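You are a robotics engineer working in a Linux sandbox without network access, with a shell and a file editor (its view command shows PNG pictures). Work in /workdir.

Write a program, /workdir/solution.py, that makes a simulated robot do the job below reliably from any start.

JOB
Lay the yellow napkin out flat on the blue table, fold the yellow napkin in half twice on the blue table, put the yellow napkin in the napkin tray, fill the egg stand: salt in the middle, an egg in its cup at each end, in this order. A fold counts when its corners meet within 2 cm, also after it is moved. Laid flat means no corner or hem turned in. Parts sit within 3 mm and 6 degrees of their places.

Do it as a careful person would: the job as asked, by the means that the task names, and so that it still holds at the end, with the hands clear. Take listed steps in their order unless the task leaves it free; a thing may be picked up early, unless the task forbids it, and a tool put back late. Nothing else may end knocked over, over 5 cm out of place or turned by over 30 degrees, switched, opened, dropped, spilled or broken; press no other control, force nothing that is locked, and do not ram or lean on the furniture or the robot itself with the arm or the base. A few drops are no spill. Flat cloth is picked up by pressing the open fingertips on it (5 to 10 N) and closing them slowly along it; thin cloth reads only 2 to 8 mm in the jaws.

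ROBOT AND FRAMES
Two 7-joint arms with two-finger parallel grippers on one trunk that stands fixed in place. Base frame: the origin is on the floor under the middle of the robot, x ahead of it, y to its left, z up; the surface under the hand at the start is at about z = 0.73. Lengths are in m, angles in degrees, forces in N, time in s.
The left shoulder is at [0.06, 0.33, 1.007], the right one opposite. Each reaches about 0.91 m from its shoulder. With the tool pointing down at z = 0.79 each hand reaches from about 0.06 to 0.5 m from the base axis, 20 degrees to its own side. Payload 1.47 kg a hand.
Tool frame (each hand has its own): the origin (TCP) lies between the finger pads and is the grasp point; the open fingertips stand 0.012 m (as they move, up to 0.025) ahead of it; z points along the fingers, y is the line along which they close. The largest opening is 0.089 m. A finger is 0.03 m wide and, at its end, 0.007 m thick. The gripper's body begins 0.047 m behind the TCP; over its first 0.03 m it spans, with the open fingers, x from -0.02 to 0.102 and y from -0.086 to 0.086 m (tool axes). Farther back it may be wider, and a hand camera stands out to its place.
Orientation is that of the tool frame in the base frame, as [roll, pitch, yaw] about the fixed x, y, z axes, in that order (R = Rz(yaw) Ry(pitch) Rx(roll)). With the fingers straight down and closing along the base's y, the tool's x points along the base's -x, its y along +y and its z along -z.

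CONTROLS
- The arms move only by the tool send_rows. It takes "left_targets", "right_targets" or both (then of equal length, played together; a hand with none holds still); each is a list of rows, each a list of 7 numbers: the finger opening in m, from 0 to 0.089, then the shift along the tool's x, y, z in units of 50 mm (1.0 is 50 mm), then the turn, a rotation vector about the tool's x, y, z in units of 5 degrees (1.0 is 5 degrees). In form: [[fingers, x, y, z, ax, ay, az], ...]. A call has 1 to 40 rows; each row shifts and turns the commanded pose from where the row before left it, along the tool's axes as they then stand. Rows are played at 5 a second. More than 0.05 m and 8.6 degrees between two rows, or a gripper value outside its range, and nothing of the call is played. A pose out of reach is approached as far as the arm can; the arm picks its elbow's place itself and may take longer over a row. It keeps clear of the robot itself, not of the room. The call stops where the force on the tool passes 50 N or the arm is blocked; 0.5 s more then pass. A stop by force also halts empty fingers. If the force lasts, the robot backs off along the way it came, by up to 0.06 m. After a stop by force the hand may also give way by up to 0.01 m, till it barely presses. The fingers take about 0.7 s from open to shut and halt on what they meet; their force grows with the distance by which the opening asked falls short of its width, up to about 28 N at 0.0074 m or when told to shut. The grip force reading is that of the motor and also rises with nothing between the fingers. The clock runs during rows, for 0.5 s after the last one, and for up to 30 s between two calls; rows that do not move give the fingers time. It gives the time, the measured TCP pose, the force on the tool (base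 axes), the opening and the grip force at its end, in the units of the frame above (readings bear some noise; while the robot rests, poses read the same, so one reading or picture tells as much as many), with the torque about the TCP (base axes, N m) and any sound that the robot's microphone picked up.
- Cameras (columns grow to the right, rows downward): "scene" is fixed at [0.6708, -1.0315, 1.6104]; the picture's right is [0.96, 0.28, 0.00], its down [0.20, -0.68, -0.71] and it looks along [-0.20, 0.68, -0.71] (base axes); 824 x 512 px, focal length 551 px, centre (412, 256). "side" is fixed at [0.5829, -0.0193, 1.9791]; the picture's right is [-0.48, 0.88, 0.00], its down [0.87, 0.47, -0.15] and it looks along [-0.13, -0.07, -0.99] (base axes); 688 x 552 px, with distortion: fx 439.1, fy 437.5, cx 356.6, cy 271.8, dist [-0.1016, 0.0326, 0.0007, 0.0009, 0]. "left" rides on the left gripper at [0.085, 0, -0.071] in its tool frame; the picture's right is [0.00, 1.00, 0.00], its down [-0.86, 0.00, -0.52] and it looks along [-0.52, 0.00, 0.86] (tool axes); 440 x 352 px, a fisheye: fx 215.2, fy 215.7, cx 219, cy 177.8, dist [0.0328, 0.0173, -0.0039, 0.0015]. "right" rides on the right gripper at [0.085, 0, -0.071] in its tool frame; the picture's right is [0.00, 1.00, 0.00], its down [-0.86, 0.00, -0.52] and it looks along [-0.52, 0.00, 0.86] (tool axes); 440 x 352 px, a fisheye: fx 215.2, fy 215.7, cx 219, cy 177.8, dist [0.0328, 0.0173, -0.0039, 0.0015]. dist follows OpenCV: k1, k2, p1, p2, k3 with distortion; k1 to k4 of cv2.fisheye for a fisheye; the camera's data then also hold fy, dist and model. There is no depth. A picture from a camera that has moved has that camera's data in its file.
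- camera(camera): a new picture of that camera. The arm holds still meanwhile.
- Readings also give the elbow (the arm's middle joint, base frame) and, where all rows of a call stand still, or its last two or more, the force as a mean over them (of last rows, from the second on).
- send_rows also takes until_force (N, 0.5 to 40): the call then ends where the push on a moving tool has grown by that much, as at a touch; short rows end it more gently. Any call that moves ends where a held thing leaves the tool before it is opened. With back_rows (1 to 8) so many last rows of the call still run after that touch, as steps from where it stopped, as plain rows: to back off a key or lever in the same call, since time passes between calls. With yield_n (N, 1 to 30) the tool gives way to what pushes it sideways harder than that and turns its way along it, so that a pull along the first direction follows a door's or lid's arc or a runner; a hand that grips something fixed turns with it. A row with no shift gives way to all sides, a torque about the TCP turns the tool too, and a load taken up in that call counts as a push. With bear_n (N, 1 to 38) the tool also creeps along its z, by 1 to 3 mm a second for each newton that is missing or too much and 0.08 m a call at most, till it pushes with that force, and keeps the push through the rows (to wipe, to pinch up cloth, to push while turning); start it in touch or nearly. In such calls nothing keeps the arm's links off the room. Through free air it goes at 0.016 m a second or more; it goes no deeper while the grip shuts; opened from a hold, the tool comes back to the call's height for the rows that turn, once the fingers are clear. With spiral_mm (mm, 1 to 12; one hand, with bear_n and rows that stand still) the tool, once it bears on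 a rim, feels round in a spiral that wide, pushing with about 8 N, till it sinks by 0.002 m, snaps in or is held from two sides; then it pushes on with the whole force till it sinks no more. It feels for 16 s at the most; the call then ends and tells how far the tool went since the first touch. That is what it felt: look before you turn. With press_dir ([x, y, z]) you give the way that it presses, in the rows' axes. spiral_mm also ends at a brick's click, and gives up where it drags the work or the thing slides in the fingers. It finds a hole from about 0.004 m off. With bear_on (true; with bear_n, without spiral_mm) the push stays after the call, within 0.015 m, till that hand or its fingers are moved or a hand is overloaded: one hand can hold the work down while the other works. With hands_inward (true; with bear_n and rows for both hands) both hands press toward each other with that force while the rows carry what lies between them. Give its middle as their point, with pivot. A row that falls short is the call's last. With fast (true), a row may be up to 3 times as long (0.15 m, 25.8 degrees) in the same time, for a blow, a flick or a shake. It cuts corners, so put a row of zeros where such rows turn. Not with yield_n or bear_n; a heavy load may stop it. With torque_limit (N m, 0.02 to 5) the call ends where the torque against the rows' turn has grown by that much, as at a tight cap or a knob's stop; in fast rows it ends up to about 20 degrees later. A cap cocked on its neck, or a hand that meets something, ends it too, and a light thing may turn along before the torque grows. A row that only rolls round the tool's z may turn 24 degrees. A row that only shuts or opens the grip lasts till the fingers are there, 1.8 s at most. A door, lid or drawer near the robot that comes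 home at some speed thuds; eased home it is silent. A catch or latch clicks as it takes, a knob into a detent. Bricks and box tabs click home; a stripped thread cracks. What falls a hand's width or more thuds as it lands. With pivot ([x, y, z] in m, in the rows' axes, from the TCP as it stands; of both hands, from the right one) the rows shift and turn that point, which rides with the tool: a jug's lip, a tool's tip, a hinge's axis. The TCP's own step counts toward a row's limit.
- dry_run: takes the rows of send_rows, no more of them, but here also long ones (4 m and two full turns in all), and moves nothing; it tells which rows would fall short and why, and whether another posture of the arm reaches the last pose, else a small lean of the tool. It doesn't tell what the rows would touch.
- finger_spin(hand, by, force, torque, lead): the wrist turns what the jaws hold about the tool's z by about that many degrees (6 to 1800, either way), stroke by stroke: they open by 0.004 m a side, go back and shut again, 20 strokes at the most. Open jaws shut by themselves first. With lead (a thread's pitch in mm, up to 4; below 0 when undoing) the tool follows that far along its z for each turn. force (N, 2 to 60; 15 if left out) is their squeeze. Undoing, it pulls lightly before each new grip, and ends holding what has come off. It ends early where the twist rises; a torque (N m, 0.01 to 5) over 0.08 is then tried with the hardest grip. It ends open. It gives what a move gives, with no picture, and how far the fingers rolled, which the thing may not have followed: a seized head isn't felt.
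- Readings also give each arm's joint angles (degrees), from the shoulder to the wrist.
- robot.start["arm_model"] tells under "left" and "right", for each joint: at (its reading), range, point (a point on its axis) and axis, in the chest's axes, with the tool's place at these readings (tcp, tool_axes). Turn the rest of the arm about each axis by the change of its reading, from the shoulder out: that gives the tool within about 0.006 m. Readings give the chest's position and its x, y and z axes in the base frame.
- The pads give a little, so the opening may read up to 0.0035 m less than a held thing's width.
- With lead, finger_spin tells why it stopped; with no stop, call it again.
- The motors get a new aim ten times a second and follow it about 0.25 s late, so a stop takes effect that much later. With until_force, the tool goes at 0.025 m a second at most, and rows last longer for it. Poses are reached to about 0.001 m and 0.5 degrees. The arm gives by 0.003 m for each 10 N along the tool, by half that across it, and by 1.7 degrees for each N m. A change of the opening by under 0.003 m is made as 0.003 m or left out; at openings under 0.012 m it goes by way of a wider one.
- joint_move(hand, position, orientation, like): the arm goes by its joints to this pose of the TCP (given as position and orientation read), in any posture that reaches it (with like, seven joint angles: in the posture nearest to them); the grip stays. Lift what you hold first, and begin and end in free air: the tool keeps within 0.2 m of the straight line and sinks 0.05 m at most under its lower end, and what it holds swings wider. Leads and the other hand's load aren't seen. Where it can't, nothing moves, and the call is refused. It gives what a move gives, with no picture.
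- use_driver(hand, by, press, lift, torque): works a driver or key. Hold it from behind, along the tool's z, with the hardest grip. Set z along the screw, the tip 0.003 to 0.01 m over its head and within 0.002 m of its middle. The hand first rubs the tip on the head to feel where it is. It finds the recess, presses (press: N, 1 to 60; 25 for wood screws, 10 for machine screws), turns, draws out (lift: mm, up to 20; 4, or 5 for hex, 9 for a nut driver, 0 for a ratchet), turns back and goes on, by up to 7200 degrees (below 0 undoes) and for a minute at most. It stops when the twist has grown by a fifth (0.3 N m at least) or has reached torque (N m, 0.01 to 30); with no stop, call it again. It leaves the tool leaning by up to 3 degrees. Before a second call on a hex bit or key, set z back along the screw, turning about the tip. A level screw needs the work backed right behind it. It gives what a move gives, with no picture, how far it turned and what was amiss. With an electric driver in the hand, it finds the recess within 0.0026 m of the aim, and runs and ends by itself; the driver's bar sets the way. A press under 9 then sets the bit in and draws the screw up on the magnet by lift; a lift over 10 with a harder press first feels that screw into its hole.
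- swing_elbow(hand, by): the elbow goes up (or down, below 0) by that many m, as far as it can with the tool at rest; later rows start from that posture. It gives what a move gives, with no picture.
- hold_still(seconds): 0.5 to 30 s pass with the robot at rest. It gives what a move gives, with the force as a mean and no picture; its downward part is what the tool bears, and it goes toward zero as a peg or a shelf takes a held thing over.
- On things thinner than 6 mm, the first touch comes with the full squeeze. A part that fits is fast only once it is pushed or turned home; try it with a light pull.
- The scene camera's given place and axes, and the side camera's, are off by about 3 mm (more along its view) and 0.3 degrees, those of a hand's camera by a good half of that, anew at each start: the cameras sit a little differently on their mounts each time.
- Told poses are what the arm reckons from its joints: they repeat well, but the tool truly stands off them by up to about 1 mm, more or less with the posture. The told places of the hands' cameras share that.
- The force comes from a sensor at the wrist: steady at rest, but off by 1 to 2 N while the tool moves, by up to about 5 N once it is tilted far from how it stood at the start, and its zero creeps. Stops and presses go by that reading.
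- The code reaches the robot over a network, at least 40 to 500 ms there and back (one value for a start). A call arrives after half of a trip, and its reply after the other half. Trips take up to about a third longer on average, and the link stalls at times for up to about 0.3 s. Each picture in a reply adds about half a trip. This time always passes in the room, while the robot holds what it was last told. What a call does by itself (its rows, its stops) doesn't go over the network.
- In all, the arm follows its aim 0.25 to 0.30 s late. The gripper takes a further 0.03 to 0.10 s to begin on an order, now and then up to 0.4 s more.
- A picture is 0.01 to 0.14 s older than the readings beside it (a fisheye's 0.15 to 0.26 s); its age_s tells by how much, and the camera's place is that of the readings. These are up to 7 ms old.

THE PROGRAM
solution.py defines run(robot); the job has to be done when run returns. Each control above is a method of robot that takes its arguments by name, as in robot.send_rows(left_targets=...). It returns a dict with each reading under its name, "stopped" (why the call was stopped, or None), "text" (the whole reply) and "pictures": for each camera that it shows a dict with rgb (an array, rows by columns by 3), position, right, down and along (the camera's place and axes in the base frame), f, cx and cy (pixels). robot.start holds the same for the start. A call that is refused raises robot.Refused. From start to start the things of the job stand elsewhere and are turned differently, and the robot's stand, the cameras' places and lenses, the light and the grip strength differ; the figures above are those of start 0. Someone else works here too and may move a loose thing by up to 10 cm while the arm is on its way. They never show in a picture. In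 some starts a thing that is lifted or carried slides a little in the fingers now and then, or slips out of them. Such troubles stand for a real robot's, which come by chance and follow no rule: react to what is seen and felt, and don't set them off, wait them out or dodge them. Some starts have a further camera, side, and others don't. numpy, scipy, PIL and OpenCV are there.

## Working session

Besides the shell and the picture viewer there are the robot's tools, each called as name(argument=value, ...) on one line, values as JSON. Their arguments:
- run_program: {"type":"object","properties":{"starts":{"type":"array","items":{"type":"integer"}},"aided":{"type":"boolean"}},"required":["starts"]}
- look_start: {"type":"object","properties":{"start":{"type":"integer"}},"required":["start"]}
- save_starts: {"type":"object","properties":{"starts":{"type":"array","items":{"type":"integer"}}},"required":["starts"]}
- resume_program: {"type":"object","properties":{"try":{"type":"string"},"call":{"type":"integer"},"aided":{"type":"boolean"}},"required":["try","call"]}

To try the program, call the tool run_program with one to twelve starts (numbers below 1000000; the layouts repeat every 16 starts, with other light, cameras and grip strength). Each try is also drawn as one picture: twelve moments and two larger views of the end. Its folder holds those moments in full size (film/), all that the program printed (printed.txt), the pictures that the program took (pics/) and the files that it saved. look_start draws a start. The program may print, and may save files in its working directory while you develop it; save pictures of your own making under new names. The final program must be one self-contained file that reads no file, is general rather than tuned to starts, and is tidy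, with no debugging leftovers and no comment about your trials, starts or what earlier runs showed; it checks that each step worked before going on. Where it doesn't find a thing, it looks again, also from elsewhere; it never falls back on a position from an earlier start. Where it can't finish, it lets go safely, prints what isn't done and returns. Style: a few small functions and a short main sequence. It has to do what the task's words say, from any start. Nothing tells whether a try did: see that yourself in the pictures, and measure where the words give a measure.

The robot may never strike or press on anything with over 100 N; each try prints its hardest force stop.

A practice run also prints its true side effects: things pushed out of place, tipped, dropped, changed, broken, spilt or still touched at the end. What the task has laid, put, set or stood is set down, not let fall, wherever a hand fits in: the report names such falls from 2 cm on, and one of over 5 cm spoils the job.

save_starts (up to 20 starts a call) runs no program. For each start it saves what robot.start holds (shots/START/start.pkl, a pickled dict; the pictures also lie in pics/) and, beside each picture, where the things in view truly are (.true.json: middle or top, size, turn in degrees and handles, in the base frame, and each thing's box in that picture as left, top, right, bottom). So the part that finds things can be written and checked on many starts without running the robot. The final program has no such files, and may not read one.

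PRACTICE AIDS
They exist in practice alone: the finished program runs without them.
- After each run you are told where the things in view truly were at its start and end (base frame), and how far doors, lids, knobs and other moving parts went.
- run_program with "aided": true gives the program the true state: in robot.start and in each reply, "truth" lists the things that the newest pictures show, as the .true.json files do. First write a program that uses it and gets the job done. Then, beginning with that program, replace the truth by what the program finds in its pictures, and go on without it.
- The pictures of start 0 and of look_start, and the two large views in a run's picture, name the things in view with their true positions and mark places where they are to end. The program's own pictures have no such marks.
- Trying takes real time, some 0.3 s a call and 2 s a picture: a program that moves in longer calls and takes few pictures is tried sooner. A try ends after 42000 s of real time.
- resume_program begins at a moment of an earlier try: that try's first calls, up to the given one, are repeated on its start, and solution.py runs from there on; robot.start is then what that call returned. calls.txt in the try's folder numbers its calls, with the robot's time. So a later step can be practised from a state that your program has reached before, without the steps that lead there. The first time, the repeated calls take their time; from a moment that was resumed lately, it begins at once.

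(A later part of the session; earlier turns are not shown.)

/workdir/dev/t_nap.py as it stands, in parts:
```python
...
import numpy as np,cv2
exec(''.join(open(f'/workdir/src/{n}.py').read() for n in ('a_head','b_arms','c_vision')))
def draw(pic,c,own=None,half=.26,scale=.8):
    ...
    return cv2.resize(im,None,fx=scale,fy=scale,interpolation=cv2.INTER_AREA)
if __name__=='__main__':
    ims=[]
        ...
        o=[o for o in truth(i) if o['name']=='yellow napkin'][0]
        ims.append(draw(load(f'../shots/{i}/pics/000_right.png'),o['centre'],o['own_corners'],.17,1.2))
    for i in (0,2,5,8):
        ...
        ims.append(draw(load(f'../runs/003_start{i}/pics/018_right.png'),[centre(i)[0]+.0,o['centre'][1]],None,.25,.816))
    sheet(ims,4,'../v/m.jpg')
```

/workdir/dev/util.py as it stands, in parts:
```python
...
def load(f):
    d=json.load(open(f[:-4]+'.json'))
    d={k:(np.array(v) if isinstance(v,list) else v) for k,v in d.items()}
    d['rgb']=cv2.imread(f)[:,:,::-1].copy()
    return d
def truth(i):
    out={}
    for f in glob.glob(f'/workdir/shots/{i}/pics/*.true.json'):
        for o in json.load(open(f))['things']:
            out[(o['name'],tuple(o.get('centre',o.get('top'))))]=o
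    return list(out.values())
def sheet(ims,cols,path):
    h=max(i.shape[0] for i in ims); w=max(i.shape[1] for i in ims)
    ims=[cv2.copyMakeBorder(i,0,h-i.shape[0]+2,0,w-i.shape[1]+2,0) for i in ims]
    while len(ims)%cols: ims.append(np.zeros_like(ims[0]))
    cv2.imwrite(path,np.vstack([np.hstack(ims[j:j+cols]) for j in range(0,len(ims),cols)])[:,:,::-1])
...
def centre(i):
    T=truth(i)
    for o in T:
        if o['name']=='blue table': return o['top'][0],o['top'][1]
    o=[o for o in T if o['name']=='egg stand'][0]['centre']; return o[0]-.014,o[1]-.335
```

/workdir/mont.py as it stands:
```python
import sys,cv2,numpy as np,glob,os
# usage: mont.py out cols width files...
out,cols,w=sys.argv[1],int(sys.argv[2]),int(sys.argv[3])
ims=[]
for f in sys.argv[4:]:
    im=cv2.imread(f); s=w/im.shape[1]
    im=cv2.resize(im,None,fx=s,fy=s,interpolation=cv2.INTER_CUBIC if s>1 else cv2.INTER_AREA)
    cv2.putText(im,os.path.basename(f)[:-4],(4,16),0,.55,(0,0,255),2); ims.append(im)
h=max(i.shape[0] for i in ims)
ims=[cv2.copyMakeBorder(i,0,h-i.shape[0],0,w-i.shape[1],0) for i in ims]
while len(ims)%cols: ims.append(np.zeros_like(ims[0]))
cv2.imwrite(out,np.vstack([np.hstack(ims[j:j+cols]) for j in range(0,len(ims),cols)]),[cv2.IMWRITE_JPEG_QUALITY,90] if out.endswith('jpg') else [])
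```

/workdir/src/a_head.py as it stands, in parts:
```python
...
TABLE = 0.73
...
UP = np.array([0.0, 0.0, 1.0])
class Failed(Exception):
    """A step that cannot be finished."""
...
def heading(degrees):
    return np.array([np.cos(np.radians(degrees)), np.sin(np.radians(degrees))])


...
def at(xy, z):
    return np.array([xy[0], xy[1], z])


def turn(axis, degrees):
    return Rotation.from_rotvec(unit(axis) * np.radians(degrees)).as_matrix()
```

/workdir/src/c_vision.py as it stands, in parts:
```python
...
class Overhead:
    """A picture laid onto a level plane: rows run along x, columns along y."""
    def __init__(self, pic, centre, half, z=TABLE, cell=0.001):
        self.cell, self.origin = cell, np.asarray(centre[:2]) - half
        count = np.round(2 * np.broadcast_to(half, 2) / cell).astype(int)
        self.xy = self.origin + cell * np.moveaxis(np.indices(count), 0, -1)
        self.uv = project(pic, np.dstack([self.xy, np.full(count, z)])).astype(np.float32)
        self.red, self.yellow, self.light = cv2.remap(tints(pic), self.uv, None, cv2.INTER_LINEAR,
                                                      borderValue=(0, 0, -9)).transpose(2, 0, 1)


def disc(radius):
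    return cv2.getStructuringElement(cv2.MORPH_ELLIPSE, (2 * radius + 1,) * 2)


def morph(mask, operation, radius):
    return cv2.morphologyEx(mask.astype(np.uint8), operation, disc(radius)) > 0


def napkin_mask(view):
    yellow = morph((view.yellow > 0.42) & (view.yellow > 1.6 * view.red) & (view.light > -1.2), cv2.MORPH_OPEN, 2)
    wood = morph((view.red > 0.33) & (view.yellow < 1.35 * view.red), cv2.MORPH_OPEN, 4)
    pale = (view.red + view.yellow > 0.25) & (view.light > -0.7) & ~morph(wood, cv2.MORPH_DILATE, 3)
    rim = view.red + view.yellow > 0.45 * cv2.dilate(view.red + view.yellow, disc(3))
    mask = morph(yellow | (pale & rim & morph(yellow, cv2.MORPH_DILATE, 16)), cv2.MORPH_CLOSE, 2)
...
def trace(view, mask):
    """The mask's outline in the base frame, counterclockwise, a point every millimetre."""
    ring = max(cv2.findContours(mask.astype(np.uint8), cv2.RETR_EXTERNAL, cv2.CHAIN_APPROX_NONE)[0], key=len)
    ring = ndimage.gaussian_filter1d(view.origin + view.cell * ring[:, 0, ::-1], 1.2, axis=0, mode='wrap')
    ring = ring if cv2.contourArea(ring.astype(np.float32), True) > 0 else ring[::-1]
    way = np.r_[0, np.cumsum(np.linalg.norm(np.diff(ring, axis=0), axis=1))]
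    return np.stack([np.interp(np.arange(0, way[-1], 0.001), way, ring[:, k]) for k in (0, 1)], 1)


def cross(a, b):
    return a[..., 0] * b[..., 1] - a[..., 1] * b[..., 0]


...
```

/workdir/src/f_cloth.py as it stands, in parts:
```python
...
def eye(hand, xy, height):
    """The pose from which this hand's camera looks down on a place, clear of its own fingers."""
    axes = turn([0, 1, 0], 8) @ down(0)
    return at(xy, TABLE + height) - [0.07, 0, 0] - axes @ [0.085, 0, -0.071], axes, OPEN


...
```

run_program(starts=[0,1,2,4,6,7,10,12,14,15], aided=true)

```text
start 0: the program crashed; ended at 4 s after 4 calls; force stops 0; side effects: none; picture: runs/004_start0/film.png
truly, at the start (base frame, m): yellow napkin middle [0.49, -0.239, 0.754], its own corners [[0.557, -0.243, 0.731], [0.499, -0.328, 0.733], [0.45, -0.306, 0.731], [0.51, -0.154, 0.731]], 19% lying open; blue table top [0.551, -0.215, 0.73], turned -90.0 degrees; tray top [0.43, -0.536, 0.736], turned -84.0 degrees; egg cup middle [0.474, 0.206, 0.753], turned -118.0 degrees; boiled egg middle [0.346, 0.148, 0.762], turned -98.0 degrees; egg cup middle [0.442, -0.053, 0.753], turned 177.0 degrees; boiled egg middle [0.454, 0.088, 0.758], turned -89.0 degrees; salt shaker middle [0.361, -0.059, 0.76], turned 162.0 degrees; pulp egg holder middle [0.341, 0.111, 0.74], turned -98.0 degrees; egg stand middle [0.565, 0.12, 0.74], turned -90.0 degrees; napkin tray middle [0.43, -0.536, 0.744], turned -84.0 degrees
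truly, at the end (base frame, m): yellow napkin middle [0.49, -0.239, 0.754], its own corners [[0.557, -0.243, 0.731], [0.499, -0.328, 0.733], [0.45, -0.306, 0.731], [0.51, -0.154, 0.731]], 19% lying open; blue table top [0.551, -0.215, 0.73], turned -90.0 degrees; tray top [0.43, -0.536, 0.736], turned -84.0 degrees; egg cup middle [0.474, 0.206, 0.753], turned -118.0 degrees; boiled egg middle [0.346, 0.148, 0.762], turned -98.0 degrees; egg cup middle [0.442, -0.053, 0.753], turned 177.0 degrees; boiled egg middle [0.454, 0.088, 0.758], turned -89.0 degrees; salt shaker middle [0.361, -0.059, 0.76], turned 162.0 degrees; pulp egg holder middle [0.341, 0.111, 0.74], turned -98.0 degrees; radio tuning knob middle [0.599, 0.531, 0.956], turned to 0.0 degrees (shut 0.0, open 270.0); egg stand middle [0.565, 0.12, 0.74], turned -90.0 degrees
truly, parts that move: radio tuning knob turns from 0 (shut) to 270 (open) degrees: 0 at the start, 0 to 0 on the way, 0 at the end
Traceback (most recent call last):
  File "solution.py", line 532, in run
    scene = survey(arms)
  File "solution.py", line 248, in survey
    o = by(n)[0]
        ~~~~~^^^
IndexError: list index out of range

start 1: the program crashed; ended at 3 s after 4 calls; force stops 0; side effects: none; picture: runs/004_start1/film.png
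truly, at the start (base frame, m): yellow napkin middle [0.66, -0.182, 0.751], its own corners [[0.703, -0.204, 0.731], [0.646, -0.265, 0.731], [0.611, -0.209, 0.768], [0.715, -0.07, 0.731]], 21% lying open; blue table top [0.651, -0.165, 0.73], turned -90.0 degrees; tray top [0.56, -0.497, 0.736], turned -75.0 degrees; egg cup middle [0.543, 0.257, 0.753], turned 40.0 degrees; boiled egg middle [0.379, 0.292, 0.75], turned -137.0 degrees; egg cup middle [0.585, 0.114, 0.753], turned -8.0 degrees; boiled egg middle [0.453, 0.145, 0.762], turned -89.0 degrees; salt shaker middle [0.634, 0.031, 0.76], turned 63.0 degrees; pulp egg holder middle [0.453, 0.182, 0.74], turned -89.0 degrees; egg stand middle [0.665, 0.17, 0.74], turned -90.0 degrees
truly, at the end (base frame, m): yellow napkin middle [0.66, -0.182, 0.751], its own corners [[0.703, -0.204, 0.731], [0.646, -0.265, 0.731], [0.611, -0.209, 0.768], [0.715, -0.07, 0.731]], 21% lying open; blue table top [0.651, -0.165, 0.73], turned -90.0 degrees; tray top [0.56, -0.497, 0.736], turned -75.0 degrees; egg cup middle [0.543, 0.257, 0.753], turned 40.0 degrees; boiled egg middle [0.379, 0.292, 0.75], turned -137.0 degrees; egg cup middle [0.585, 0.114, 0.753], turned -8.0 degrees; boiled egg middle [0.453, 0.145, 0.762], turned -89.0 degrees; salt shaker middle [0.634, 0.031, 0.76], turned 63.0 degrees; pulp egg holder middle [0.453, 0.182, 0.74], turned -89.0 degrees
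Traceback (most recent call last):
  File "solution.py", line 532, in run
    scene = survey(arms)
  File "solution.py", line 248, in survey
    o = by(n)[0]
        ~~~~~^^^
IndexError: list index out of range

start 2: the program crashed; ended at 2 s after 4 calls; force stops 0; side effects: none; picture: runs/004_start2/film.png
truly, at the start (base frame, m): yellow napkin middle [0.553, -0.116, 0.75], its own corners [[0.618, -0.109, 0.731], [0.605, -0.201, 0.731], [0.535, -0.185, 0.731], [0.562, -0.022, 0.731]], 18% lying open; blue table top [0.601, -0.115, 0.73], turned -90.0 degrees; tray top [0.604, -0.388, 0.736], turned -91.0 degrees; egg cup middle [0.508, 0.334, 0.753], turned 92.0 degrees; boiled egg middle [0.319, 0.29, 0.758], turned 144.0 degrees; egg cup middle [0.511, 0.165, 0.753], turned 174.0 degrees; boiled egg middle [0.382, -0.007, 0.758], turned -58.0 degrees; salt shaker middle [0.348, 0.071, 0.76], turned -87.0 degrees; pulp egg holder middle [0.4, 0.22, 0.74], turned -90.0 degrees; egg stand middle [0.615, 0.22, 0.74], turned -90.0 degrees; napkin tray middle [0.604, -0.388, 0.744], turned -91.0 degrees; radio tuning knob middle [0.649, 0.631, 0.956], turned to 0.0 degrees (shut 0.0, open 270.0)
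truly, at the end (base frame, m): yellow napkin middle [0.553, -0.116, 0.75], its own corners [[0.618, -0.109, 0.731], [0.605, -0.201, 0.731], [0.535, -0.185, 0.731], [0.562, -0.022, 0.731]], 18% lying open; blue table top [0.601, -0.115, 0.73], turned -90.0 degrees; tray top [0.604, -0.388, 0.736], turned -91.0 degrees; egg cup middle [0.508, 0.334, 0.753], turned 92.0 degrees; boiled egg middle [0.319, 0.29, 0.758], turned 144.0 degrees; egg cup middle [0.511, 0.165, 0.753], turned 174.0 degrees; boiled egg middle [0.382, -0.007, 0.758], turned -58.0 degrees; salt shaker middle [0.348, 0.071, 0.76], turned -87.0 degrees; pulp egg holder middle [0.4, 0.22, 0.74], turned -90.0 degrees
truly, parts that move: radio tuning knob turns from 0 (shut) to 270 (open) degrees: 0 at the start, 0 to 0 on the way, 0 at the end
Traceback (most recent call last):
  File "solution.py", line 532, in run
    scene = survey(arms)
  File "solution.py", line 248, in survey
    o = by(n)[0]
        ~~~~~^^^
IndexError: list index out of range

start 4: the program crashed; ended at 3 s after 4 calls; force stops 0; side effects: none; picture: runs/004_start4/film.png
truly, at the start (base frame, m): yellow napkin middle [0.632, -0.195, 0.751], its own corners [[0.671, -0.238, 0.731], [0.616, -0.306, 0.732], [0.579, -0.185, 0.731], [0.68, -0.11, 0.731]], 18% lying open; blue table top [0.701, -0.165, 0.73], turned -90.0 degrees; tray top [0.714, -0.423, 0.736], turned -76.0 degrees; egg cup middle [0.56, 0.301, 0.753], turned -84.0 degrees; boiled egg middle [0.482, 0.296, 0.758], turned -25.0 degrees; egg cup middle [0.555, 0.047, 0.753], turned -51.0 degrees; boiled egg middle [0.476, -0.036, 0.758], turned 89.0 degrees; salt shaker middle [0.631, 0.272, 0.76], turned -178.0 degrees;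 pulp egg holder middle [0.5, 0.17, 0.74], turned -90.0 degrees
truly, at the end (base frame, m): yellow napkin middle [0.632, -0.195, 0.751], its own corners [[0.671, -0.238, 0.731], [0.616, -0.306, 0.732], [0.579, -0.185, 0.731], [0.68, -0.11, 0.731]], 18% lying open; blue table top [0.701, -0.165, 0.73], turned -90.0 degrees; tray top [0.714, -0.423, 0.736], turned -76.0 degrees; egg cup middle [0.56, 0.301, 0.753], turned -84.0 degrees; boiled egg middle [0.482, 0.296, 0.758], turned -25.0 degrees; egg cup middle [0.555, 0.047, 0.753], turned -51.0 degrees; boiled egg middle [0.476, -0.036, 0.758], turned 89.0 degrees; salt shaker middle [0.631, 0.272, 0.76], turned -178.0 degrees; pulp egg holder middle [0.5, 0.17, 0.74], turned -90.0 degrees
Traceback (most recent call last):
  File "solution.py", line 532, in run
    scene = survey(arms)
  File "solution.py", line 248, in survey
    o = by(n)[0]
        ~~~~~^^^
IndexError: list index out of range

start 6: the program crashed; ended at 3 s after 4 calls; force stops 0; side effects: none; picture: runs/004_start6/film.png
truly, at the start (base frame, m): yellow napkin middle [0.556, -0.181, 0.75], its own corners [[0.624, -0.173, 0.731], [0.601, -0.263, 0.732], [0.532, -0.254, 0.731], [0.546, -0.066, 0.731]], 20% lying open; blue table top [0.651, -0.165, 0.73], turned -90.0 degrees; tray top [0.561, -0.405, 0.736], turned -103.0 degrees; egg cup middle [0.574, 0.233, 0.753], turned 139.0 degrees; boiled egg middle [0.41, 0.282, 0.758], turned 96.0 degrees; egg cup middle [0.478, -0.049, 0.753], turned -149.0 degrees; boiled egg middle [0.414, 0.047, 0.758], turned 69.0 degrees; salt shaker middle [0.477, 0.06, 0.76], turned 47.0 degrees; pulp egg holder middle [0.45, 0.17, 0.74], turned -90.0 degrees; egg stand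 middle [0.665, 0.17, 0.74], turned -90.0 degrees; napkin tray middle [0.561, -0.405, 0.744], turned -103.0 degrees
truly, at the end (base frame, m): yellow napkin middle [0.556, -0.181, 0.75], its own corners [[0.624, -0.173, 0.731], [0.601, -0.263, 0.732], [0.532, -0.254, 0.731], [0.546, -0.066, 0.731]], 20% lying open; blue table top [0.651, -0.165, 0.73], turned -90.0 degrees; tray top [0.561, -0.405, 0.736], turned -103.0 degrees; egg cup middle [0.574, 0.233, 0.753], turned 139.0 degrees; boiled egg middle [0.41, 0.282, 0.758], turned 96.0 degrees; egg cup middle [0.478, -0.049, 0.753], turned -149.0 degrees; boiled egg middle [0.414, 0.047, 0.758], turned 69.0 degrees; salt shaker middle [0.477, 0.06, 0.76], turned 47.0 degrees; pulp egg holder middle [0.45, 0.17, 0.74], turned -90.0 degrees; napkin tray middle [0.561, -0.405, 0.744], turned -103.0 degrees
Traceback (most recent call last):
  File "solution.py", line 532, in run
    scene = survey(arms)
  File "solution.py", line 248, in survey
    o = by(n)[0]
        ~~~~~^^^
IndexError: list index out of range

start 7: the program crashed; ended at 2 s after 4 calls; force stops 0; side effects: none; picture: runs/004_start7/film.png
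truly, at the start (base frame, m): yellow napkin middle [0.61, -0.187, 0.752], its own corners [[0.663, -0.22, 0.731], [0.599, -0.284, 0.731], [0.578, -0.206, 0.731], [0.649, -0.074, 0.731]], 19% lying open; blue table top [0.651, -0.165, 0.73], turned -90.0 degrees; tray top [0.677, -0.481, 0.736], turned -117.0 degrees; egg cup middle [0.484, 0.292, 0.753], turned 33.0 degrees; boiled egg middle [0.376, 0.256, 0.758], turned -129.0 degrees; egg cup middle [0.562, 0.012, 0.753], turned -1.0 degrees; boiled egg middle [0.43, 0.025, 0.758], turned 55.0 degrees; salt shaker middle [0.579, 0.206, 0.76], turned 4.0 degrees; pulp egg holder middle [0.45, 0.17, 0.74], turned -90.0 degrees; egg stand middle [0.665, 0.17, 0.74], turned -90.0 degrees; napkin tray middle [0.677, -0.481, 0.744], turned -117.0 degrees; radio tuning knob middle [0.699, 0.581, 0.956], turned to 0.0 degrees (shut 0.0, open 270.0)
truly, at the end (base frame, m): yellow napkin middle [0.61, -0.187, 0.752], its own corners [[0.663, -0.22, 0.731], [0.599, -0.284, 0.731], [0.578, -0.206, 0.731], [0.649, -0.074, 0.731]], 19% lying open; blue table top [0.651, -0.165, 0.73], turned -90.0 degrees; tray top [0.677, -0.481, 0.736], turned -117.0 degrees; egg cup middle [0.484, 0.292, 0.753], turned 33.0 degrees; boiled egg middle [0.376, 0.256, 0.758], turned -129.0 degrees; egg cup middle [0.562, 0.012, 0.753], turned -1.0 degrees; boiled egg middle [0.43, 0.025, 0.758], turned 55.0 degrees; salt shaker middle [0.579, 0.206, 0.76], turned 4.0 degrees; pulp egg holder middle [0.45, 0.17, 0.74], turned -90.0 degrees
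truly, parts that move: radio tuning knob turns from 0 (shut) to 270 (open) degrees: 0 at the start, 0 to 0 on the way, 0 at the end
Traceback (most recent call last):
  File "solution.py", line 532, in run
    scene = survey(arms)
  File "solution.py", line 248, in survey
    o = by(n)[0]
        ~~~~~^^^
IndexError: list index out of range

start 10: the program crashed; ended at 3 s after 4 calls; force stops 0; side effects: none; picture: runs/004_start10/film.png
truly, at the start (base frame, m): yellow napkin middle [0.613, -0.121, 0.754], its own corners [[0.644, -0.15, 0.731], [0.582, -0.214, 0.731], [0.576, -0.161, 0.757], [0.643, 0.006, 0.732]], 17% lying open; blue table top [0.651, -0.165, 0.73], turned -90.0 degrees; tray top [0.63, -0.507, 0.736], turned -95.0 degrees; egg cup middle [0.584, 0.235, 0.753], turned -3.0 degrees; boiled egg middle [0.5, 0.274, 0.758], turned -174.0 degrees; egg cup middle [0.589, 0.133, 0.753], turned 89.0 degrees; boiled egg middle [0.442, 0.044, 0.762], turned -106.0 degrees; salt shaker middle [0.464, 0.184, 0.76], turned -172.0 degrees; pulp egg holder middle [0.453, 0.08, 0.74], turned -106.0 degrees; egg stand middle [0.665, 0.17, 0.74], turned -90.0 degrees; napkin tray middle [0.63, -0.507, 0.744], turned -95.0 degrees; radio tuning knob middle [0.699, 0.581, 0.956], turned to 0.0 degrees (shut 0.0, open 270.0)
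truly, at the end (base frame, m): yellow napkin middle [0.613, -0.121, 0.754], its own corners [[0.644, -0.15, 0.731], [0.582, -0.214, 0.731], [0.576, -0.161, 0.757], [0.643, 0.006, 0.732]], 17% lying open; blue table top [0.651, -0.165, 0.73], turned -90.0 degrees; tray top [0.63, -0.507, 0.736], turned -95.0 degrees; egg cup middle [0.584, 0.235, 0.753], turned -3.0 degrees; boiled egg middle [0.5, 0.274, 0.758], turned -174.0 degrees; egg cup middle [0.589, 0.133, 0.753], turned 89.0 degrees; boiled egg middle [0.442, 0.044, 0.762], turned -106.0 degrees; salt shaker middle [0.464, 0.184, 0.76], turned -172.0 degrees; pulp egg holder middle [0.453, 0.08, 0.74], turned -106.0 degrees
truly, parts that move: radio tuning knob turns from 0 (shut) to 270 (open) degrees: 0 at the start, 0 to 0 on the way, 0 at the end
Traceback (most recent call last):
  File "solution.py", line 532, in run
    scene = survey(arms)
  File "solution.py", line 248, in survey
    o = by(n)[0]
        ~~~~~^^^
IndexError: list index out of range

start 12: the program crashed; ended at 2 s after 4 calls; force stops 0; side effects: none; picture: runs/004_start12/film.png
truly, at the start (base frame, m): yellow napkin middle [0.696, -0.058, 0.748], its own corners [[0.765, -0.05, 0.731], [0.751, -0.138, 0.738], [0.677, -0.128, 0.738], [0.694, 0.047, 0.731]], 20% lying open; blue table top [0.701, -0.065, 0.73], turned -90.0 degrees; tray top [0.678, -0.331, 0.736], turned -109.0 degrees; egg cup middle [0.597, 0.397, 0.753], turned 177.0 degrees; boiled egg middle [0.516, 0.381, 0.758], turned -133.0 degrees; egg cup middle [0.755, 0.12, 0.753], turned 128.0 degrees; boiled egg middle [0.442, 0.225, 0.758], turned -25.0 degrees; salt shaker middle [0.603, 0.241, 0.76], turned 26.0 degrees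; pulp egg holder middle [0.5, 0.27, 0.74], turned -90.0 degrees; napkin tray middle [0.678, -0.331, 0.744], turned -109.0 degrees
truly, at the end (base frame, m): yellow napkin middle [0.696, -0.058, 0.748], its own corners [[0.765, -0.05, 0.731], [0.751, -0.138, 0.738], [0.677, -0.128, 0.738], [0.694, 0.047, 0.731]], 20% lying open; blue table top [0.701, -0.065, 0.73], turned -90.0 degrees; tray top [0.678, -0.331, 0.736], turned -109.0 degrees; egg cup middle [0.597, 0.397, 0.753], turned 177.0 degrees; boiled egg middle [0.516, 0.381, 0.758], turned -133.0 degrees; egg cup middle [0.755, 0.12, 0.753], turned 128.0 degrees; boiled egg middle [0.442, 0.225, 0.758], turned -25.0 degrees; salt shaker middle [0.603, 0.241, 0.76], turned 26.0 degrees; pulp egg holder middle [0.5, 0.27, 0.74], turned -90.0 degrees
Traceback (most recent call last):
  File "solution.py", line 532, in run
    scene = survey(arms)
  File "solution.py", line 248, in survey
    o = by(n)[0]
        ~~~~~^^^
IndexError: list index out of range

start 14: the program crashed; ended at 3 s after 4 calls; force stops 0; side effects: none; picture: runs/004_start14/film.png
truly, at the start (base frame, m): yellow napkin middle [0.603, -0.031, 0.75], its own corners [[0.679, -0.026, 0.731], [0.649, -0.123, 0.732], [0.597, -0.094, 0.731], [0.6, 0.095, 0.736]], 23% lying open; blue table top [0.651, -0.065, 0.73], turned -90.0 degrees; tray top [0.648, -0.396, 0.736], turned -66.0 degrees; egg cup middle [0.545, 0.346, 0.753], turned 40.0 degrees; boiled egg middle [0.435, 0.302, 0.762], turned -79.0 degrees; egg cup middle [0.546, 0.266, 0.753], turned 180.0 degrees; boiled egg middle [0.449, 0.229, 0.762], turned -79.0 degrees; salt shaker middle [0.412, 0.096, 0.76], turned 104.0 degrees; pulp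 egg holder middle [0.442, 0.266, 0.74], turned -79.0 degrees; egg stand middle [0.665, 0.27, 0.74], turned -90.0 degrees; napkin tray middle [0.648, -0.396, 0.744], turned -66.0 degrees
truly, at the end (base frame, m): yellow napkin middle [0.603, -0.031, 0.75], its own corners [[0.679, -0.026, 0.731], [0.649, -0.123, 0.732], [0.597, -0.094, 0.731], [0.6, 0.095, 0.736]], 23% lying open; blue table top [0.651, -0.065, 0.73], turned -90.0 degrees; tray top [0.648, -0.396, 0.736], turned -66.0 degrees; egg cup middle [0.545, 0.346, 0.753], turned 40.0 degrees; boiled egg middle [0.435, 0.302, 0.762], turned -79.0 degrees; egg cup middle [0.546, 0.266, 0.753], turned 180.0 degrees; boiled egg middle [0.449, 0.229, 0.762], turned -79.0 degrees; salt shaker middle [0.412, 0.096, 0.76], turned 104.0 degrees; pulp egg holder middle [0.442, 0.266, 0.74], turned -79.0 degrees
Traceback (most recent call last):
  File "solution.py", line 532, in run
    scene = survey(arms)
  File "solution.py", line 248, in survey
    o = by(n)[0]
        ~~~~~^^^
IndexError: list index out of range

start 15: the program crashed; ended at 2 s after 4 calls; force stops 0; side effects: none; picture: runs/004_start15/film.png
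truly, at the start (base frame, m): yellow napkin middle [0.637, -0.146, 0.753], its own corners [[0.696, -0.152, 0.731], [0.639, -0.25, 0.731], [0.569, -0.184, 0.731], [0.654, -0.028, 0.731]], 17% lying open; blue table top [0.651, -0.165, 0.73], turned -90.0 degrees; tray top [0.654, -0.475, 0.736], turned -124.0 degrees; egg cup middle [0.565, 0.18, 0.753], turned -57.0 degrees; boiled egg middle [0.455, 0.262, 0.758], turned 104.0 degrees; egg cup middle [0.595, 0.029, 0.753], turned -93.0 degrees; boiled egg middle [0.465, 0.129, 0.762], turned -76.0 degrees; salt shaker middle [0.451, -0.056, 0.76], turned -99.0 degrees; pulp egg holder middle [0.456, 0.165, 0.74], turned -76.0 degrees; napkin tray middle [0.654, -0.475, 0.744], turned -124.0 degrees; egg stand middle [0.665, 0.17, 0.74], turned -90.0 degrees
truly, at the end (base frame, m): yellow napkin middle [0.637, -0.146, 0.753], its own corners [[0.696, -0.152, 0.731], [0.639, -0.25, 0.731], [0.569, -0.184, 0.731], [0.654, -0.028, 0.731]], 17% lying open; tray top [0.654, -0.475, 0.736], turned -124.0 degrees; egg cup middle [0.565, 0.18, 0.753], turned -57.0 degrees; boiled egg middle [0.455, 0.262, 0.758], turned 104.0 degrees; egg cup middle [0.595, 0.029, 0.753], turned -93.0 degrees; boiled egg middle [0.465, 0.129, 0.762], turned -76.0 degrees; salt shaker middle [0.451, -0.056, 0.76], turned -99.0 degrees; pulp egg holder middle [0.456, 0.165, 0.74], turned -76.0 degrees
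Traceback (most recent call last):
  File "solution.py", line 532, in run
    scene = survey(arms)
  File "solution.py", line 248, in survey
    o = by(n)[0]
        ~~~~~^^^
IndexError: list index out of range
```

```bash
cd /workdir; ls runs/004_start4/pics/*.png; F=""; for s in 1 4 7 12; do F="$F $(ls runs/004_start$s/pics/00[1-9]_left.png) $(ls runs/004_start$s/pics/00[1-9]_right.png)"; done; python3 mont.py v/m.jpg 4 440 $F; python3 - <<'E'
import cv2,numpy as np
a=cv2.imread('/workdir/shots/10/pics/000_scene.png')[300:490,320:560]
b=cv2.imread('/workdir/runs/002_start0/pics/002_right.png')[20:110,350:440]
cv2.imwrite('/workdir/v/m2.jpg',np.hstack([cv2.resize(a,None,fx=3,fy=3,interpolation=cv2.INTER_CUBIC),cv2.resize(b,(570,570),interpolation=cv2.INTER_CUBIC)]))
E
```

```text
runs/004_start4/pics/000_left.png
runs/004_start4/pics/000_right.png
runs/004_start4/pics/000_scene.png
runs/004_start4/pics/000_side.png
runs/004_start4/pics/002_left.png
runs/004_start4/pics/003_right.png
runs/004_start4/pics/004_scene.png
```

View /workdir/v/m.jpg

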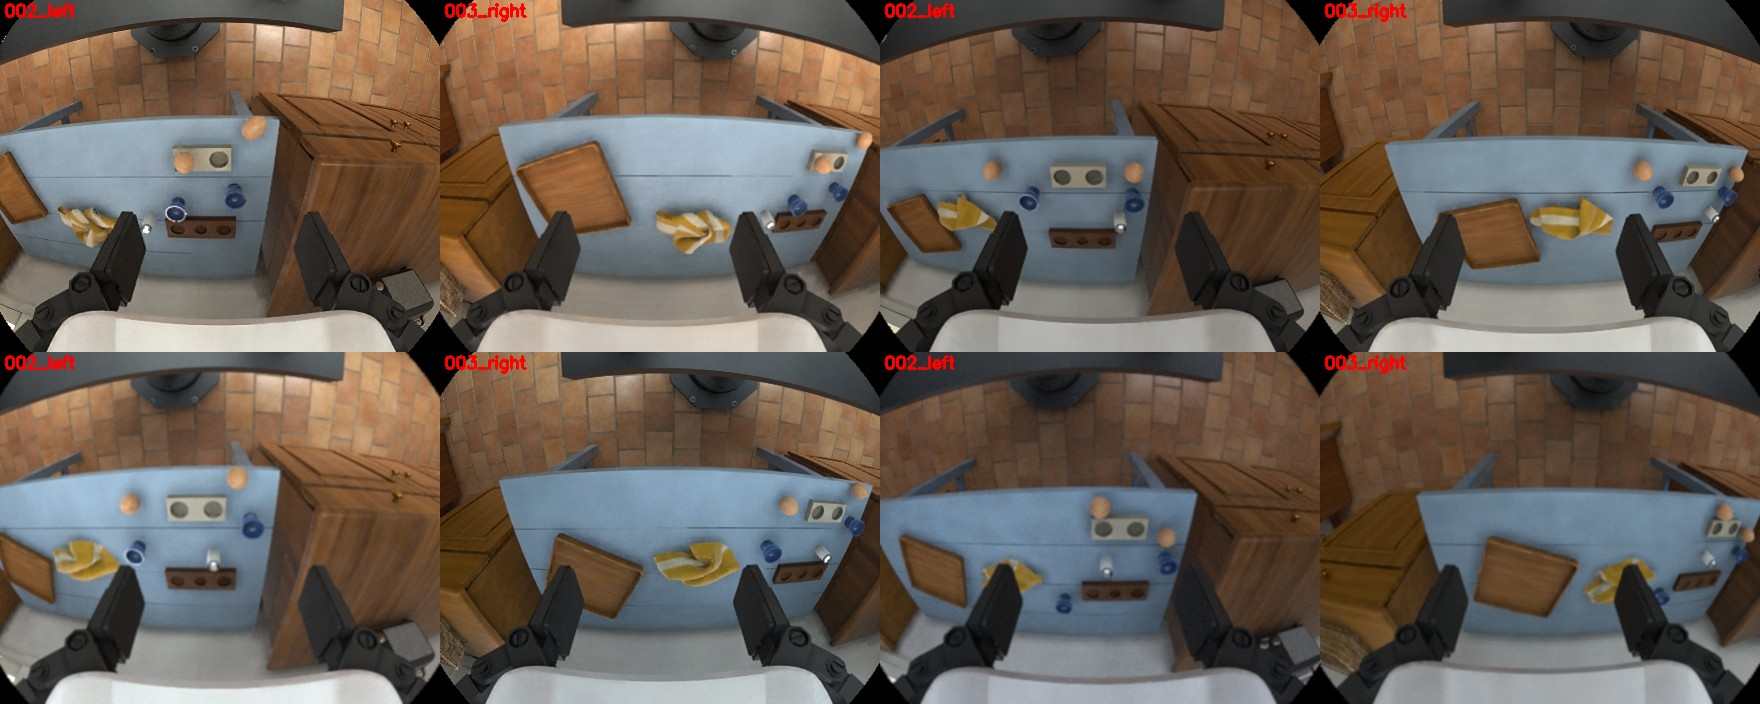

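View /workdir/v/m2.jpg

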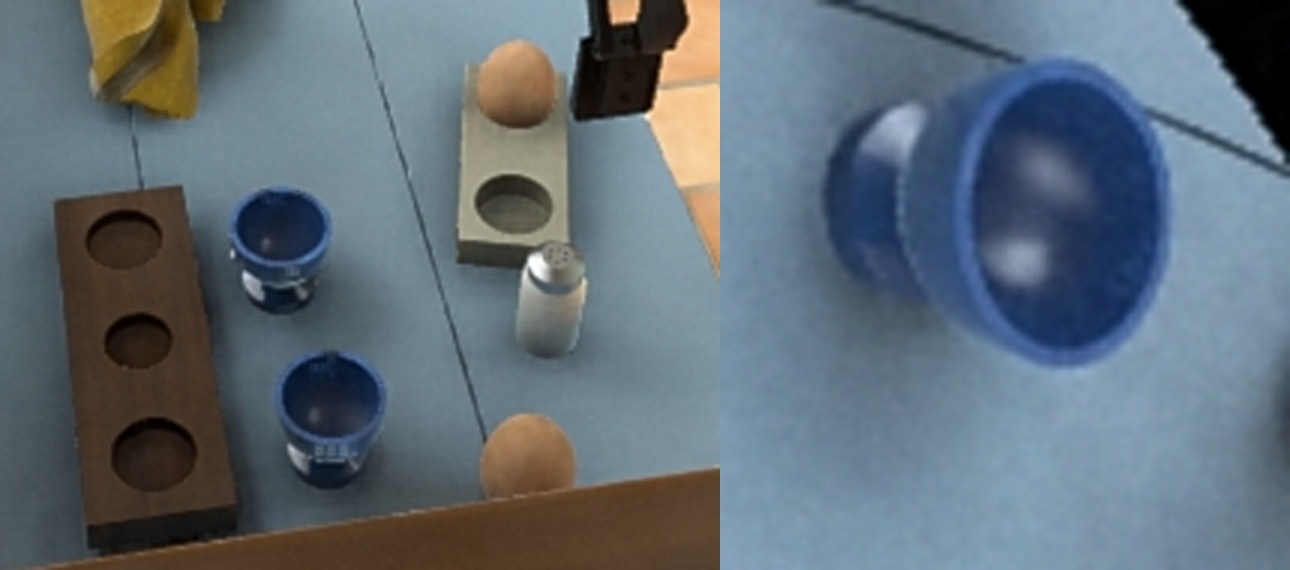

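```bash
cd /workdir/src; git init -q .. 2>/dev/null; rm d_truth.py; python3 - <<'E'
s=open('c_vision.py').read()
s=s.replace("""        self.cell, self.origin = cell, np.asarray(centre[:2]) - half
""","""        self.cell, self.origin, self.z, self.lens = cell, np.asarray(centre[:2]) - half, z, pic['position']
""")
s=s.replace("""borderValue=(0, 0, -9)).transpose(2, 0, 1)
""","""borderValue=(0, 0, -9)).transpose(2, 0, 1)

    def sample(self, image, xy):
        return ndimage.map_coordinates(image, np.moveaxis((xy - self.origin) / self.cell, -1, 0), order=1)

    def silhouette(self, points):
        \"\"\"The polygon, counterclockwise, that a convex body covers in this view.\"\"\"
        rays = points - self.lens
        flat = (self.lens + rays * (self.z - self.lens[2]) / rays[:, 2:])[:, :2]
        return flat[cv2.convexHull(flat.astype(np.float32), returnPoints=False)[:, 0]]

    def covered(self, polygon, margin=0.0):
        mask = np.zeros(self.red.shape, np.uint8)
        cv2.fillPoly(mask, [np.round((polygon - self.origin) / self.cell).astype(np.int32)[:, ::-1]], 1)
        return morph(mask, cv2.MORPH_DILATE, round(margin / self.cell))
""")
s=s.replace("""    way = np.r_[0, np.cumsum(np.linalg.norm(np.diff(ring, axis=0), axis=1))]
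    return np.stack([np.interp(np.arange(0, way[-1], 0.001), way, ring[:, k]) for k in (0, 1)], 1)
""","""    return resample(ring)


def resample(polygon, count=None):
    \"\"\"Evenly spaced points round a polygon: so many, or one every millimetre.\"\"\"
    closed = np.r_[polygon, polygon[:1]]
    way = np.r_[0, np.cumsum(np.linalg.norm(np.diff(closed, axis=0), axis=1))]
    stops = np.linspace(0, way[-1], count or max(3, round(way[-1] / 0.001)), endpoint=False)
    return np.stack([np.interp(stops, way, closed[:, k]) for k in (0, 1)], 1)
""")
open('c_vision.py','w').write(s)
E
cat > d_things.py <<'E'

# ---------------------------------------------------------------- finding the rigid things

BLOCKS = {'tray': (0.245, 0.245, 0.028), 'stand': (0.192, 0.068, 0.02), 'holder': (0.128, 0.056, 0.02)}
RADIUS = {'cup': 0.025, 'egg': 0.021, 'salt': 0.0155}
EGG_LENGTH = 0.056
HOLDER_FLOOR = TABLE + 0.004


def box(centre, size, yaw):
    a, b = heading(yaw) * size[0] / 2, heading(yaw + 90) * size[1] / 2
    return np.asarray(centre[:2]) + np.array([a + b, b - a, -a - b, a - b])


def lathe(profile):
    """Points on a body of revolution with these (radius, height) rings."""
    return np.array([at(r * heading(a), z) for r, z in profile for a in range(0, 360, 10)])


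EGG = lathe([(0.021 * np.sin(t) * (1 + 0.1 * np.cos(t)), EGG_LENGTH * (1 - np.cos(t)) / 2) for t in np.linspace(0, np.pi, 17)])
BODIES = {'cup': lathe([(0.018, 0), (0.021, 0.03), (0.025, 0.047)]),
          'salt': lathe([(0.0155, 0), (0.0155, 0.044), (0.013, 0.057), (0.008, 0.061)]),
          'egg': EGG,
          'lying egg': (EGG - [0, 0, EGG_LENGTH / 2])[:, [2, 1, 0]] + [0, 0, 0.0205],
          **{kind: np.array([at(p, z) for p in box((0, 0), size, 0) for z in (0, size[2])]) for kind, size in BLOCKS.items()}}


class Thing:
    """A thing's kind and place. A lying egg's yaw is the way in which its pointed end lies."""

    def __init__(self, kind, xy, yaw=0.0, foot=TABLE, lying=False):
        self.kind, self.xy, self.yaw, self.foot, self.lying = kind, np.array(xy, float), yaw, foot, lying
        self.match = 0.0

    def body(self):
        return BODIES['lying egg' if self.lying else self.kind] @ turn(UP, self.yaw).T + at(self.xy, self.foot)

    def gap(self, points):
        """Distance of points on the table from this thing."""
        if self.kind in BLOCKS:
            return gap(box(self.xy, BLOCKS[self.kind], self.yaw), points)
        return np.linalg.norm(points - self.xy, axis=-1) - (EGG_LENGTH / 2 if self.lying else RADIUS[self.kind])


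def gap(polygon, points):
    """Distance of points from a convex counterclockwise polygon; below 0 inside it."""
    edges = np.roll(polygon, -1, 0) - polygon
    offsets = np.asarray(points)[..., None, :] - polygon
    share = np.clip((offsets * edges).sum(-1) / (edges ** 2).sum(-1), 0, 1)
    distance = np.linalg.norm(offsets - share[..., None] * edges, axis=-1).min(-1)
    return np.where((cross(edges, offsets) > 0).all(-1), -distance, distance)


def ramp(value, low, high):
    return np.clip((value - low) / (high - low), 0, 1)


def likeness(view, kind):
    """How much each place in the view has this kind's colour, from 0 to 1."""
    red, yellow, light = view.red, view.yellow, view.light
    brown = ramp(red, 0.1, 0.35) * ramp(yellow - 1.35 * red, 0.25, 0.05)
    pale = ramp(light, -0.55, -0.25) * ramp(red, 0.38, 0.28) * ramp(yellow, 0.45, 0.33)
    return {'tray': lambda: brown * ramp(light, -1.6, -1.1) * ramp(yellow - red, -0.15, 0),
            'stand': lambda: brown * ramp(light, -0.1, -0.45),
            'egg': lambda: ramp(red, 0.2, 0.36) * ramp(yellow - red, 0.22, 0.1) * ramp(light, -0.65, -0.35),
            'holder': lambda: ramp(yellow, 0.04, 0.17) * ramp(light, -1.1, -0.8) * ramp(yellow - red, 0.25, 0.15),
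            'salt': lambda: pale * ramp(red + yellow, 0.05, 0.2),
            'cup': lambda: ramp(-yellow, 0.03, 0.2) * ramp(light, -2.2, -1.7) * ramp(light, 0.1, -0.2)}[kind]()


def spot(view, colour, kind, allowed):
    """The rough place at which a patch of this colour has the kind's size and shape."""
    shrink = lambda image: cv2.resize(image.astype(np.float32), None, fx=0.25, fy=0.25, interpolation=cv2.INTER_AREA)
    xy, colour, allowed = shrink(view.xy), shrink(colour), shrink(allowed) > 0.5
    half = int(max(BLOCKS.get(kind, [0.05])) * 0.71 / (4 * view.cell)) + 4
    offsets = 4 * view.cell * (np.moveaxis(np.indices((2 * half + 1,) * 2), 0, -1) - half)
    best = Thing(kind, xy[0, 0])
    for yaw in range(0, {'tray': 90, 'stand': 180, 'holder': 180}.get(kind, 1), 5):
        distance = Thing(kind, (0, 0), yaw).gap(offsets)
        inside, around = distance < 0, (distance > 0.006) & (distance < 0.016)
        score = allowed * cv2.filter2D(colour, -1, inside / inside.sum() - 0.6 * around / around.sum(), borderType=cv2.BORDER_CONSTANT)
        if score.max() > best.match:
            best = Thing(kind, xy.reshape(-1, 2)[score.argmax()], yaw)
            best.match = score.max()
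    top = BODIES[kind][:, 2].max()
    best.xy += (view.lens[:2] - best.xy) * 0.6 * top / (view.lens[2] - view.z)
    return best


def refine(view, colour, thing):
    """Shifts and turns the thing till its silhouette lies on the colour's border; gives the contrast there."""
    def contrast(pose, depth):
        thing.xy, thing.yaw = pose[:2] / 1000, pose[2] * turning
        ring = resample(view.silhouette(thing.body()), 120)
        along = np.roll(ring, -1, 0) - np.roll(ring, 1, 0)
        outward = along[:, ::-1] * [1, -1] / np.linalg.norm(along, axis=1, keepdims=True)
        steps = outward * depth * np.array([0.3, 0.65, 1])[:, None, None]
        return np.mean(view.sample(colour, ring - steps) - view.sample(colour, ring + steps))
    turning = 5 if thing.lying else 0.7
    pose = np.r_[thing.xy * 1000, thing.yaw / turning]
    for depth in (0.009, 0.003):
        pose = optimize.minimize(lambda p: -contrast(p, depth), pose, method='Nelder-Mead', options=dict(
            initial_simplex=pose + 500 * depth * np.r_[np.zeros((1, 3)), np.eye(3)], xatol=0.1, fatol=1e-3)).x
    return contrast(pose, 0.003)


def settle_egg(view, colour, egg, holder):
    """Tells an egg in the holder from one that stands or lies on the table."""
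    if holder and min(np.linalg.norm(egg.xy - hole) for hole in holes(holder)) < 0.02:
        choices = [Thing('egg', egg.xy, foot=HOLDER_FLOOR)]
    else:
        choices = [Thing('egg', egg.xy)] + [Thing('egg', egg.xy, yaw, lying=True) for yaw in range(0, 360, 60)]
    best = max(choices, key=lambda choice: refine(view, colour, choice) * (1 if choice.lying else 1.1))
    best.match = egg.match
    return best


def holes(block):
    return [block.xy + offset * heading(block.yaw) for offset in {'holder': (-0.037, 0.037), 'stand': (0, -0.064, 0.064)}[block.kind]]


def find(view, kinds, allowed, known=()):
    """Finds these kinds one after the other, each in what the earlier ones leave unexplained."""
    found = list(known)
    napkin = morph(napkin_mask(view), cv2.MORPH_DILATE, 3)
    for kind in kinds:
        colour = likeness(view, kind) * ~napkin
        rest = colour.copy()
        for other in found:
            if (other.kind, kind) not in (('holder', 'egg'), ('stand', 'egg'), ('stand', 'cup'), ('stand', 'salt')):
                rest[view.covered(view.silhouette(other.body()), 0.003)] = 0
        thing = spot(view, rest, kind, allowed)
        if thing.match < 0.3:
            continue
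        if kind == 'egg':
            thing = settle_egg(view, colour, thing, next((t for t in found if t.kind == 'holder'), None))
        else:
            refine(view, rest if kind == 'salt' else colour, thing)
        found.append(thing)
    return found[len(known):]


def table_edges(pic):
    """The x of the table's front edge and the y of its left edge."""
    view = Overhead(pic, (0.55, 0.1), np.array([0.4, 0.5]), cell=0.002)
    blue = morph((np.abs(view.red + view.yellow) < 0.16) & (view.light > -0.4), cv2.MORPH_OPEN, 12)
    labels, count = ndimage.label(blue)
    if count == 0:
        raise Failed('the blue table is not in view')
    table = labels == np.bincount(labels[blue]).argmax()
    front = np.percentile(table.argmax(0)[table.any(0)], 30)
    left = np.percentile((table.shape[1] - 1 - table[:, ::-1].argmax(1))[table.any(1)], 70)
    return view.origin + view.cell * np.array([front, left])

E
cd ../dev; cat > t_things.py <<'E'
import sys,glob,time
from util import load,sheet,truth,centre
import numpy as np,cv2
exec(''.join(open(f'/workdir/src/{n}.py').read() for n in ('a_head','b_arms','c_vision','d_things')))
NAME={'cup':'egg cup','egg':'boiled egg','salt':'salt shaker','holder':'pulp egg holder','stand':'egg stand','tray':'tray'}
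def paint(pic,v,found):
    im=np.ascontiguousarray(cv2.remap(pic['rgb'],v.uv,None,cv2.INTER_CUBIC))
    for t in found:
        cv2.polylines(im,[np.round((v.silhouette(t.body())-v.origin)/v.cell*8).astype(np.int32)[:,::-1]],True,(255,0,0) if t.kind!='salt' else (0,255,0),1,cv2.LINE_AA,3)
    return im[::-1,::-1]
def report(i,found):
    T=truth(i); xt,yt=centre(i); T.append(dict(name='egg stand',centre=[xt+.014,yt+.335],yaw=90)); s=''
    for t in found:
        o=min((o for o in T if o['name']==NAME[t.kind]),key=lambda o:np.linalg.norm(np.array(o.get('centre',o.get('top'))[:2])-t.xy))
        e=(t.xy-o.get('centre',o.get('top'))[:2])*1000
        s+=f" {t.kind[:2]}{'L%.0f'%(t.yaw%360) if t.lying else ''}({e[0]:.0f},{e[1]:.0f}"+(f",{(t.yaw-o['yaw']+45)%90-45:.0f}d" if t.kind in BLOCKS else '')+f")m{t.match:.1f}"
    return s
if __name__=='__main__':
    ims=[]
    for i in range(16):
        xt,yt=centre(i)
        fs=glob.glob(f'../runs/004_start{i}/pics/002_left.png')
        e=table_edges(load(fs[0]))-[xt-.281,yt+.51] if fs else np.zeros(2)
        t0=time.time()
        pic=load(f'../shots/{i}/pics/000_left.png'); v=Overhead(pic,(xt-.08,yt+.28),.28)
        ok=(v.xy[...,0]>xt-.281-.01)&(v.xy[...,1]<yt+.51)
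        f=find(v,['stand','holder','egg','egg','cup','cup','salt'],ok)
        ims.append(cv2.resize(paint(pic,v,f),(420,420)))
        pic=load(f'../shots/{i}/pics/000_right.png'); v=Overhead(pic,(xt-.03,yt-.25),.3)
        f+=find(v,['tray'],(v.xy[...,0]>xt-.2)&(v.xy[...,1]>yt-.42))
        print(i,np.round(e*1000),report(i,f),f'{time.time()-t0:.1f}s')
    sheet(ims,4,'../v/m.jpg')
E
python3 t_things.py
```

```text
0 [  0. -13.]  st(-0,3,-0d)m1.0 ho(-0,2,0d)m1.0 eg(-0,1)m1.0 eg(-0,2)m1.0 cu(1,2)m0.9 cu(0,3)m0.8 sa(1,1)m0.9 tr(-2,3,0d)m0.8 2.2s
1 [  -6. -103.]  st(3,1,-1d)m0.9 ho(2,2,0d)m1.0 eg(3,2)m1.0 egL137(1,1)m0.8 cu(3,1)m0.9 cu(26,-12)m0.8 sa(4,-0)m0.8 tr(-0,-7,-1d)m0.8 2.5s
2 [-8. -3.]  st(1,-1,-0d)m0.9 ho(0,-1,0d)m1.0 eg(-0,-1)m0.9 eg(0,-2)m0.8 cu(-1,-2)m0.9 cu(1,-1)m0.9 sa(-0,-1)m0.8 tr(4,-3,1d)m0.7 2.8s
3 [0. 0.]  st(2,-3,0d)m0.9 ho(2,-3,-0d)m0.9 eg(2,-2)m1.0 eg(3,-3)m1.0 cu(2,-1)m0.8 cu(-2,1)m0.8 sa(4,-1)m0.8 tr(4,7,0d)m0.7 2.8s
4 [-12.   1.]  st(-0,2,0d)m0.9 ho(0,2,0d)m1.0 eg(0,1)m1.0 eg(0,3)m1.0 cu(-3,4)m0.9 cu(-0,2)m0.8 sa(-1,2)m0.8 tr(5,-3,0d)m0.5 2.2s
5 [0. 0.]  st(1,-0,-0d)m1.0 ho(0,-0,0d)m1.0 eg(0,1)m1.0 egL197(1,0)m1.0 cu(0,1)m0.9 cu(0,1)m0.9 sa(-1,-0)m0.9 tr(4,1,-0d)m0.9 2.1s
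6 [-12.  -1.]  st(-0,-3,0d)m0.9 ho(-0,-2,-0d)m1.0 eg(0,-1)m1.0 eg(-1,-1)m1.0 cu(-3,-0)m0.9 cu(1,-3)m0.8 sa(-2,-2)m0.9 tr(-1,-5,0d)m0.8 2.2s
7 [-10.  -3.]  st(2,1,1d)m0.9 ho(-1,1,-0d)m1.0 eg(-1,-1)m1.0 eg(-1,1)m0.8 cu(1,3)m0.9 cu(-0,-0)m0.8 sa(0,1)m0.8 tr(5,-3,0d)m0.8 2.1s
8 [0. 0.]  st(4,-2,-0d)m1.0 ho(-1,-2,-0d)m1.0 eg(1,-3)m1.0 eg(-1,-3)m1.0 cu(2,-2)m0.9 cu(-1,-4)m0.9 sa(-1,-2)m0.9 tr(2,-2,0d)m0.8 2.3s
9 [0. 0.]  st(2,-0,0d)m0.9 ho(0,0,0d)m1.0 eg(1,0)m1.0 eg(0,-1)m1.0 cu(2,-0)m0.9 cu(0,-1)m0.9 sa(1,-3)m0.8 tr(1,-2,-0d)m0.7 1.9s
10 [ -8. -97.]  st(-4,-1,-1d)m1.0 ho(-1,-2,0d)m1.0 eg(-0,-2)m1.0 eg(-1,0)m0.9 cu(1,-1)m0.9 cu(24,-11)m0.7 sa(0,-2)m0.9 tr(3,-4,1d)m0.8 2.5s
11 [0. 0.]  st(4,-1,0d)m0.9 ho(2,-1,-0d)m0.9 eg(2,-1)m1.0 eg(2,-2)m1.0 cu(2,0)m0.9 cu(3,-1)m0.8 sa(4,-2)m0.8 tr(0,-5,0d)m0.7 2.6s
12 [-14. -63.]  st(1,-2,-1d)m0.9 ho(-0,-1,-0d)m0.9 eg(-1,-1)m1.0 eg(0,-1)m1.0 cu(-1,-0)m0.8 cu(-1,-3)m0.8 sa(-0,-2)m0.8 tr(9,6,-0d)m0.7 2.3s
13 [0. 0.]  st(1,2,0d)m0.9 ho(-1,2,0d)m1.0 eg(-1,2)m1.0 eg(-1,1)m1.0 cu(-0,3)m0.9 cu(-4,1)m0.8 sa(-2,4)m0.8 tr(6,-5,-0d)m0.6 1.9s
14 [-8.  1.]  st(3,-1,0d)m0.9 ho(2,-1,-0d)m1.0 eg(1,-0)m1.0 eg(1,-1)m1.0 cu(1,-2)m0.9 cu(1,-1)m0.8 sa(2,-0)m0.9 tr(1,-3,0d)m0.7 1.6s
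15 [-10.   3.]  st(2,-1,0d)m0.8 ho(1,1,0d)m1.0 eg(1,-0)m1.0 eg(2,0)m1.0 cu(-3,2)m0.8 cu(2,-1)m0.8 sa(-1,2)m0.8 tr(2,-2,0d)m0.7 1.9s
```

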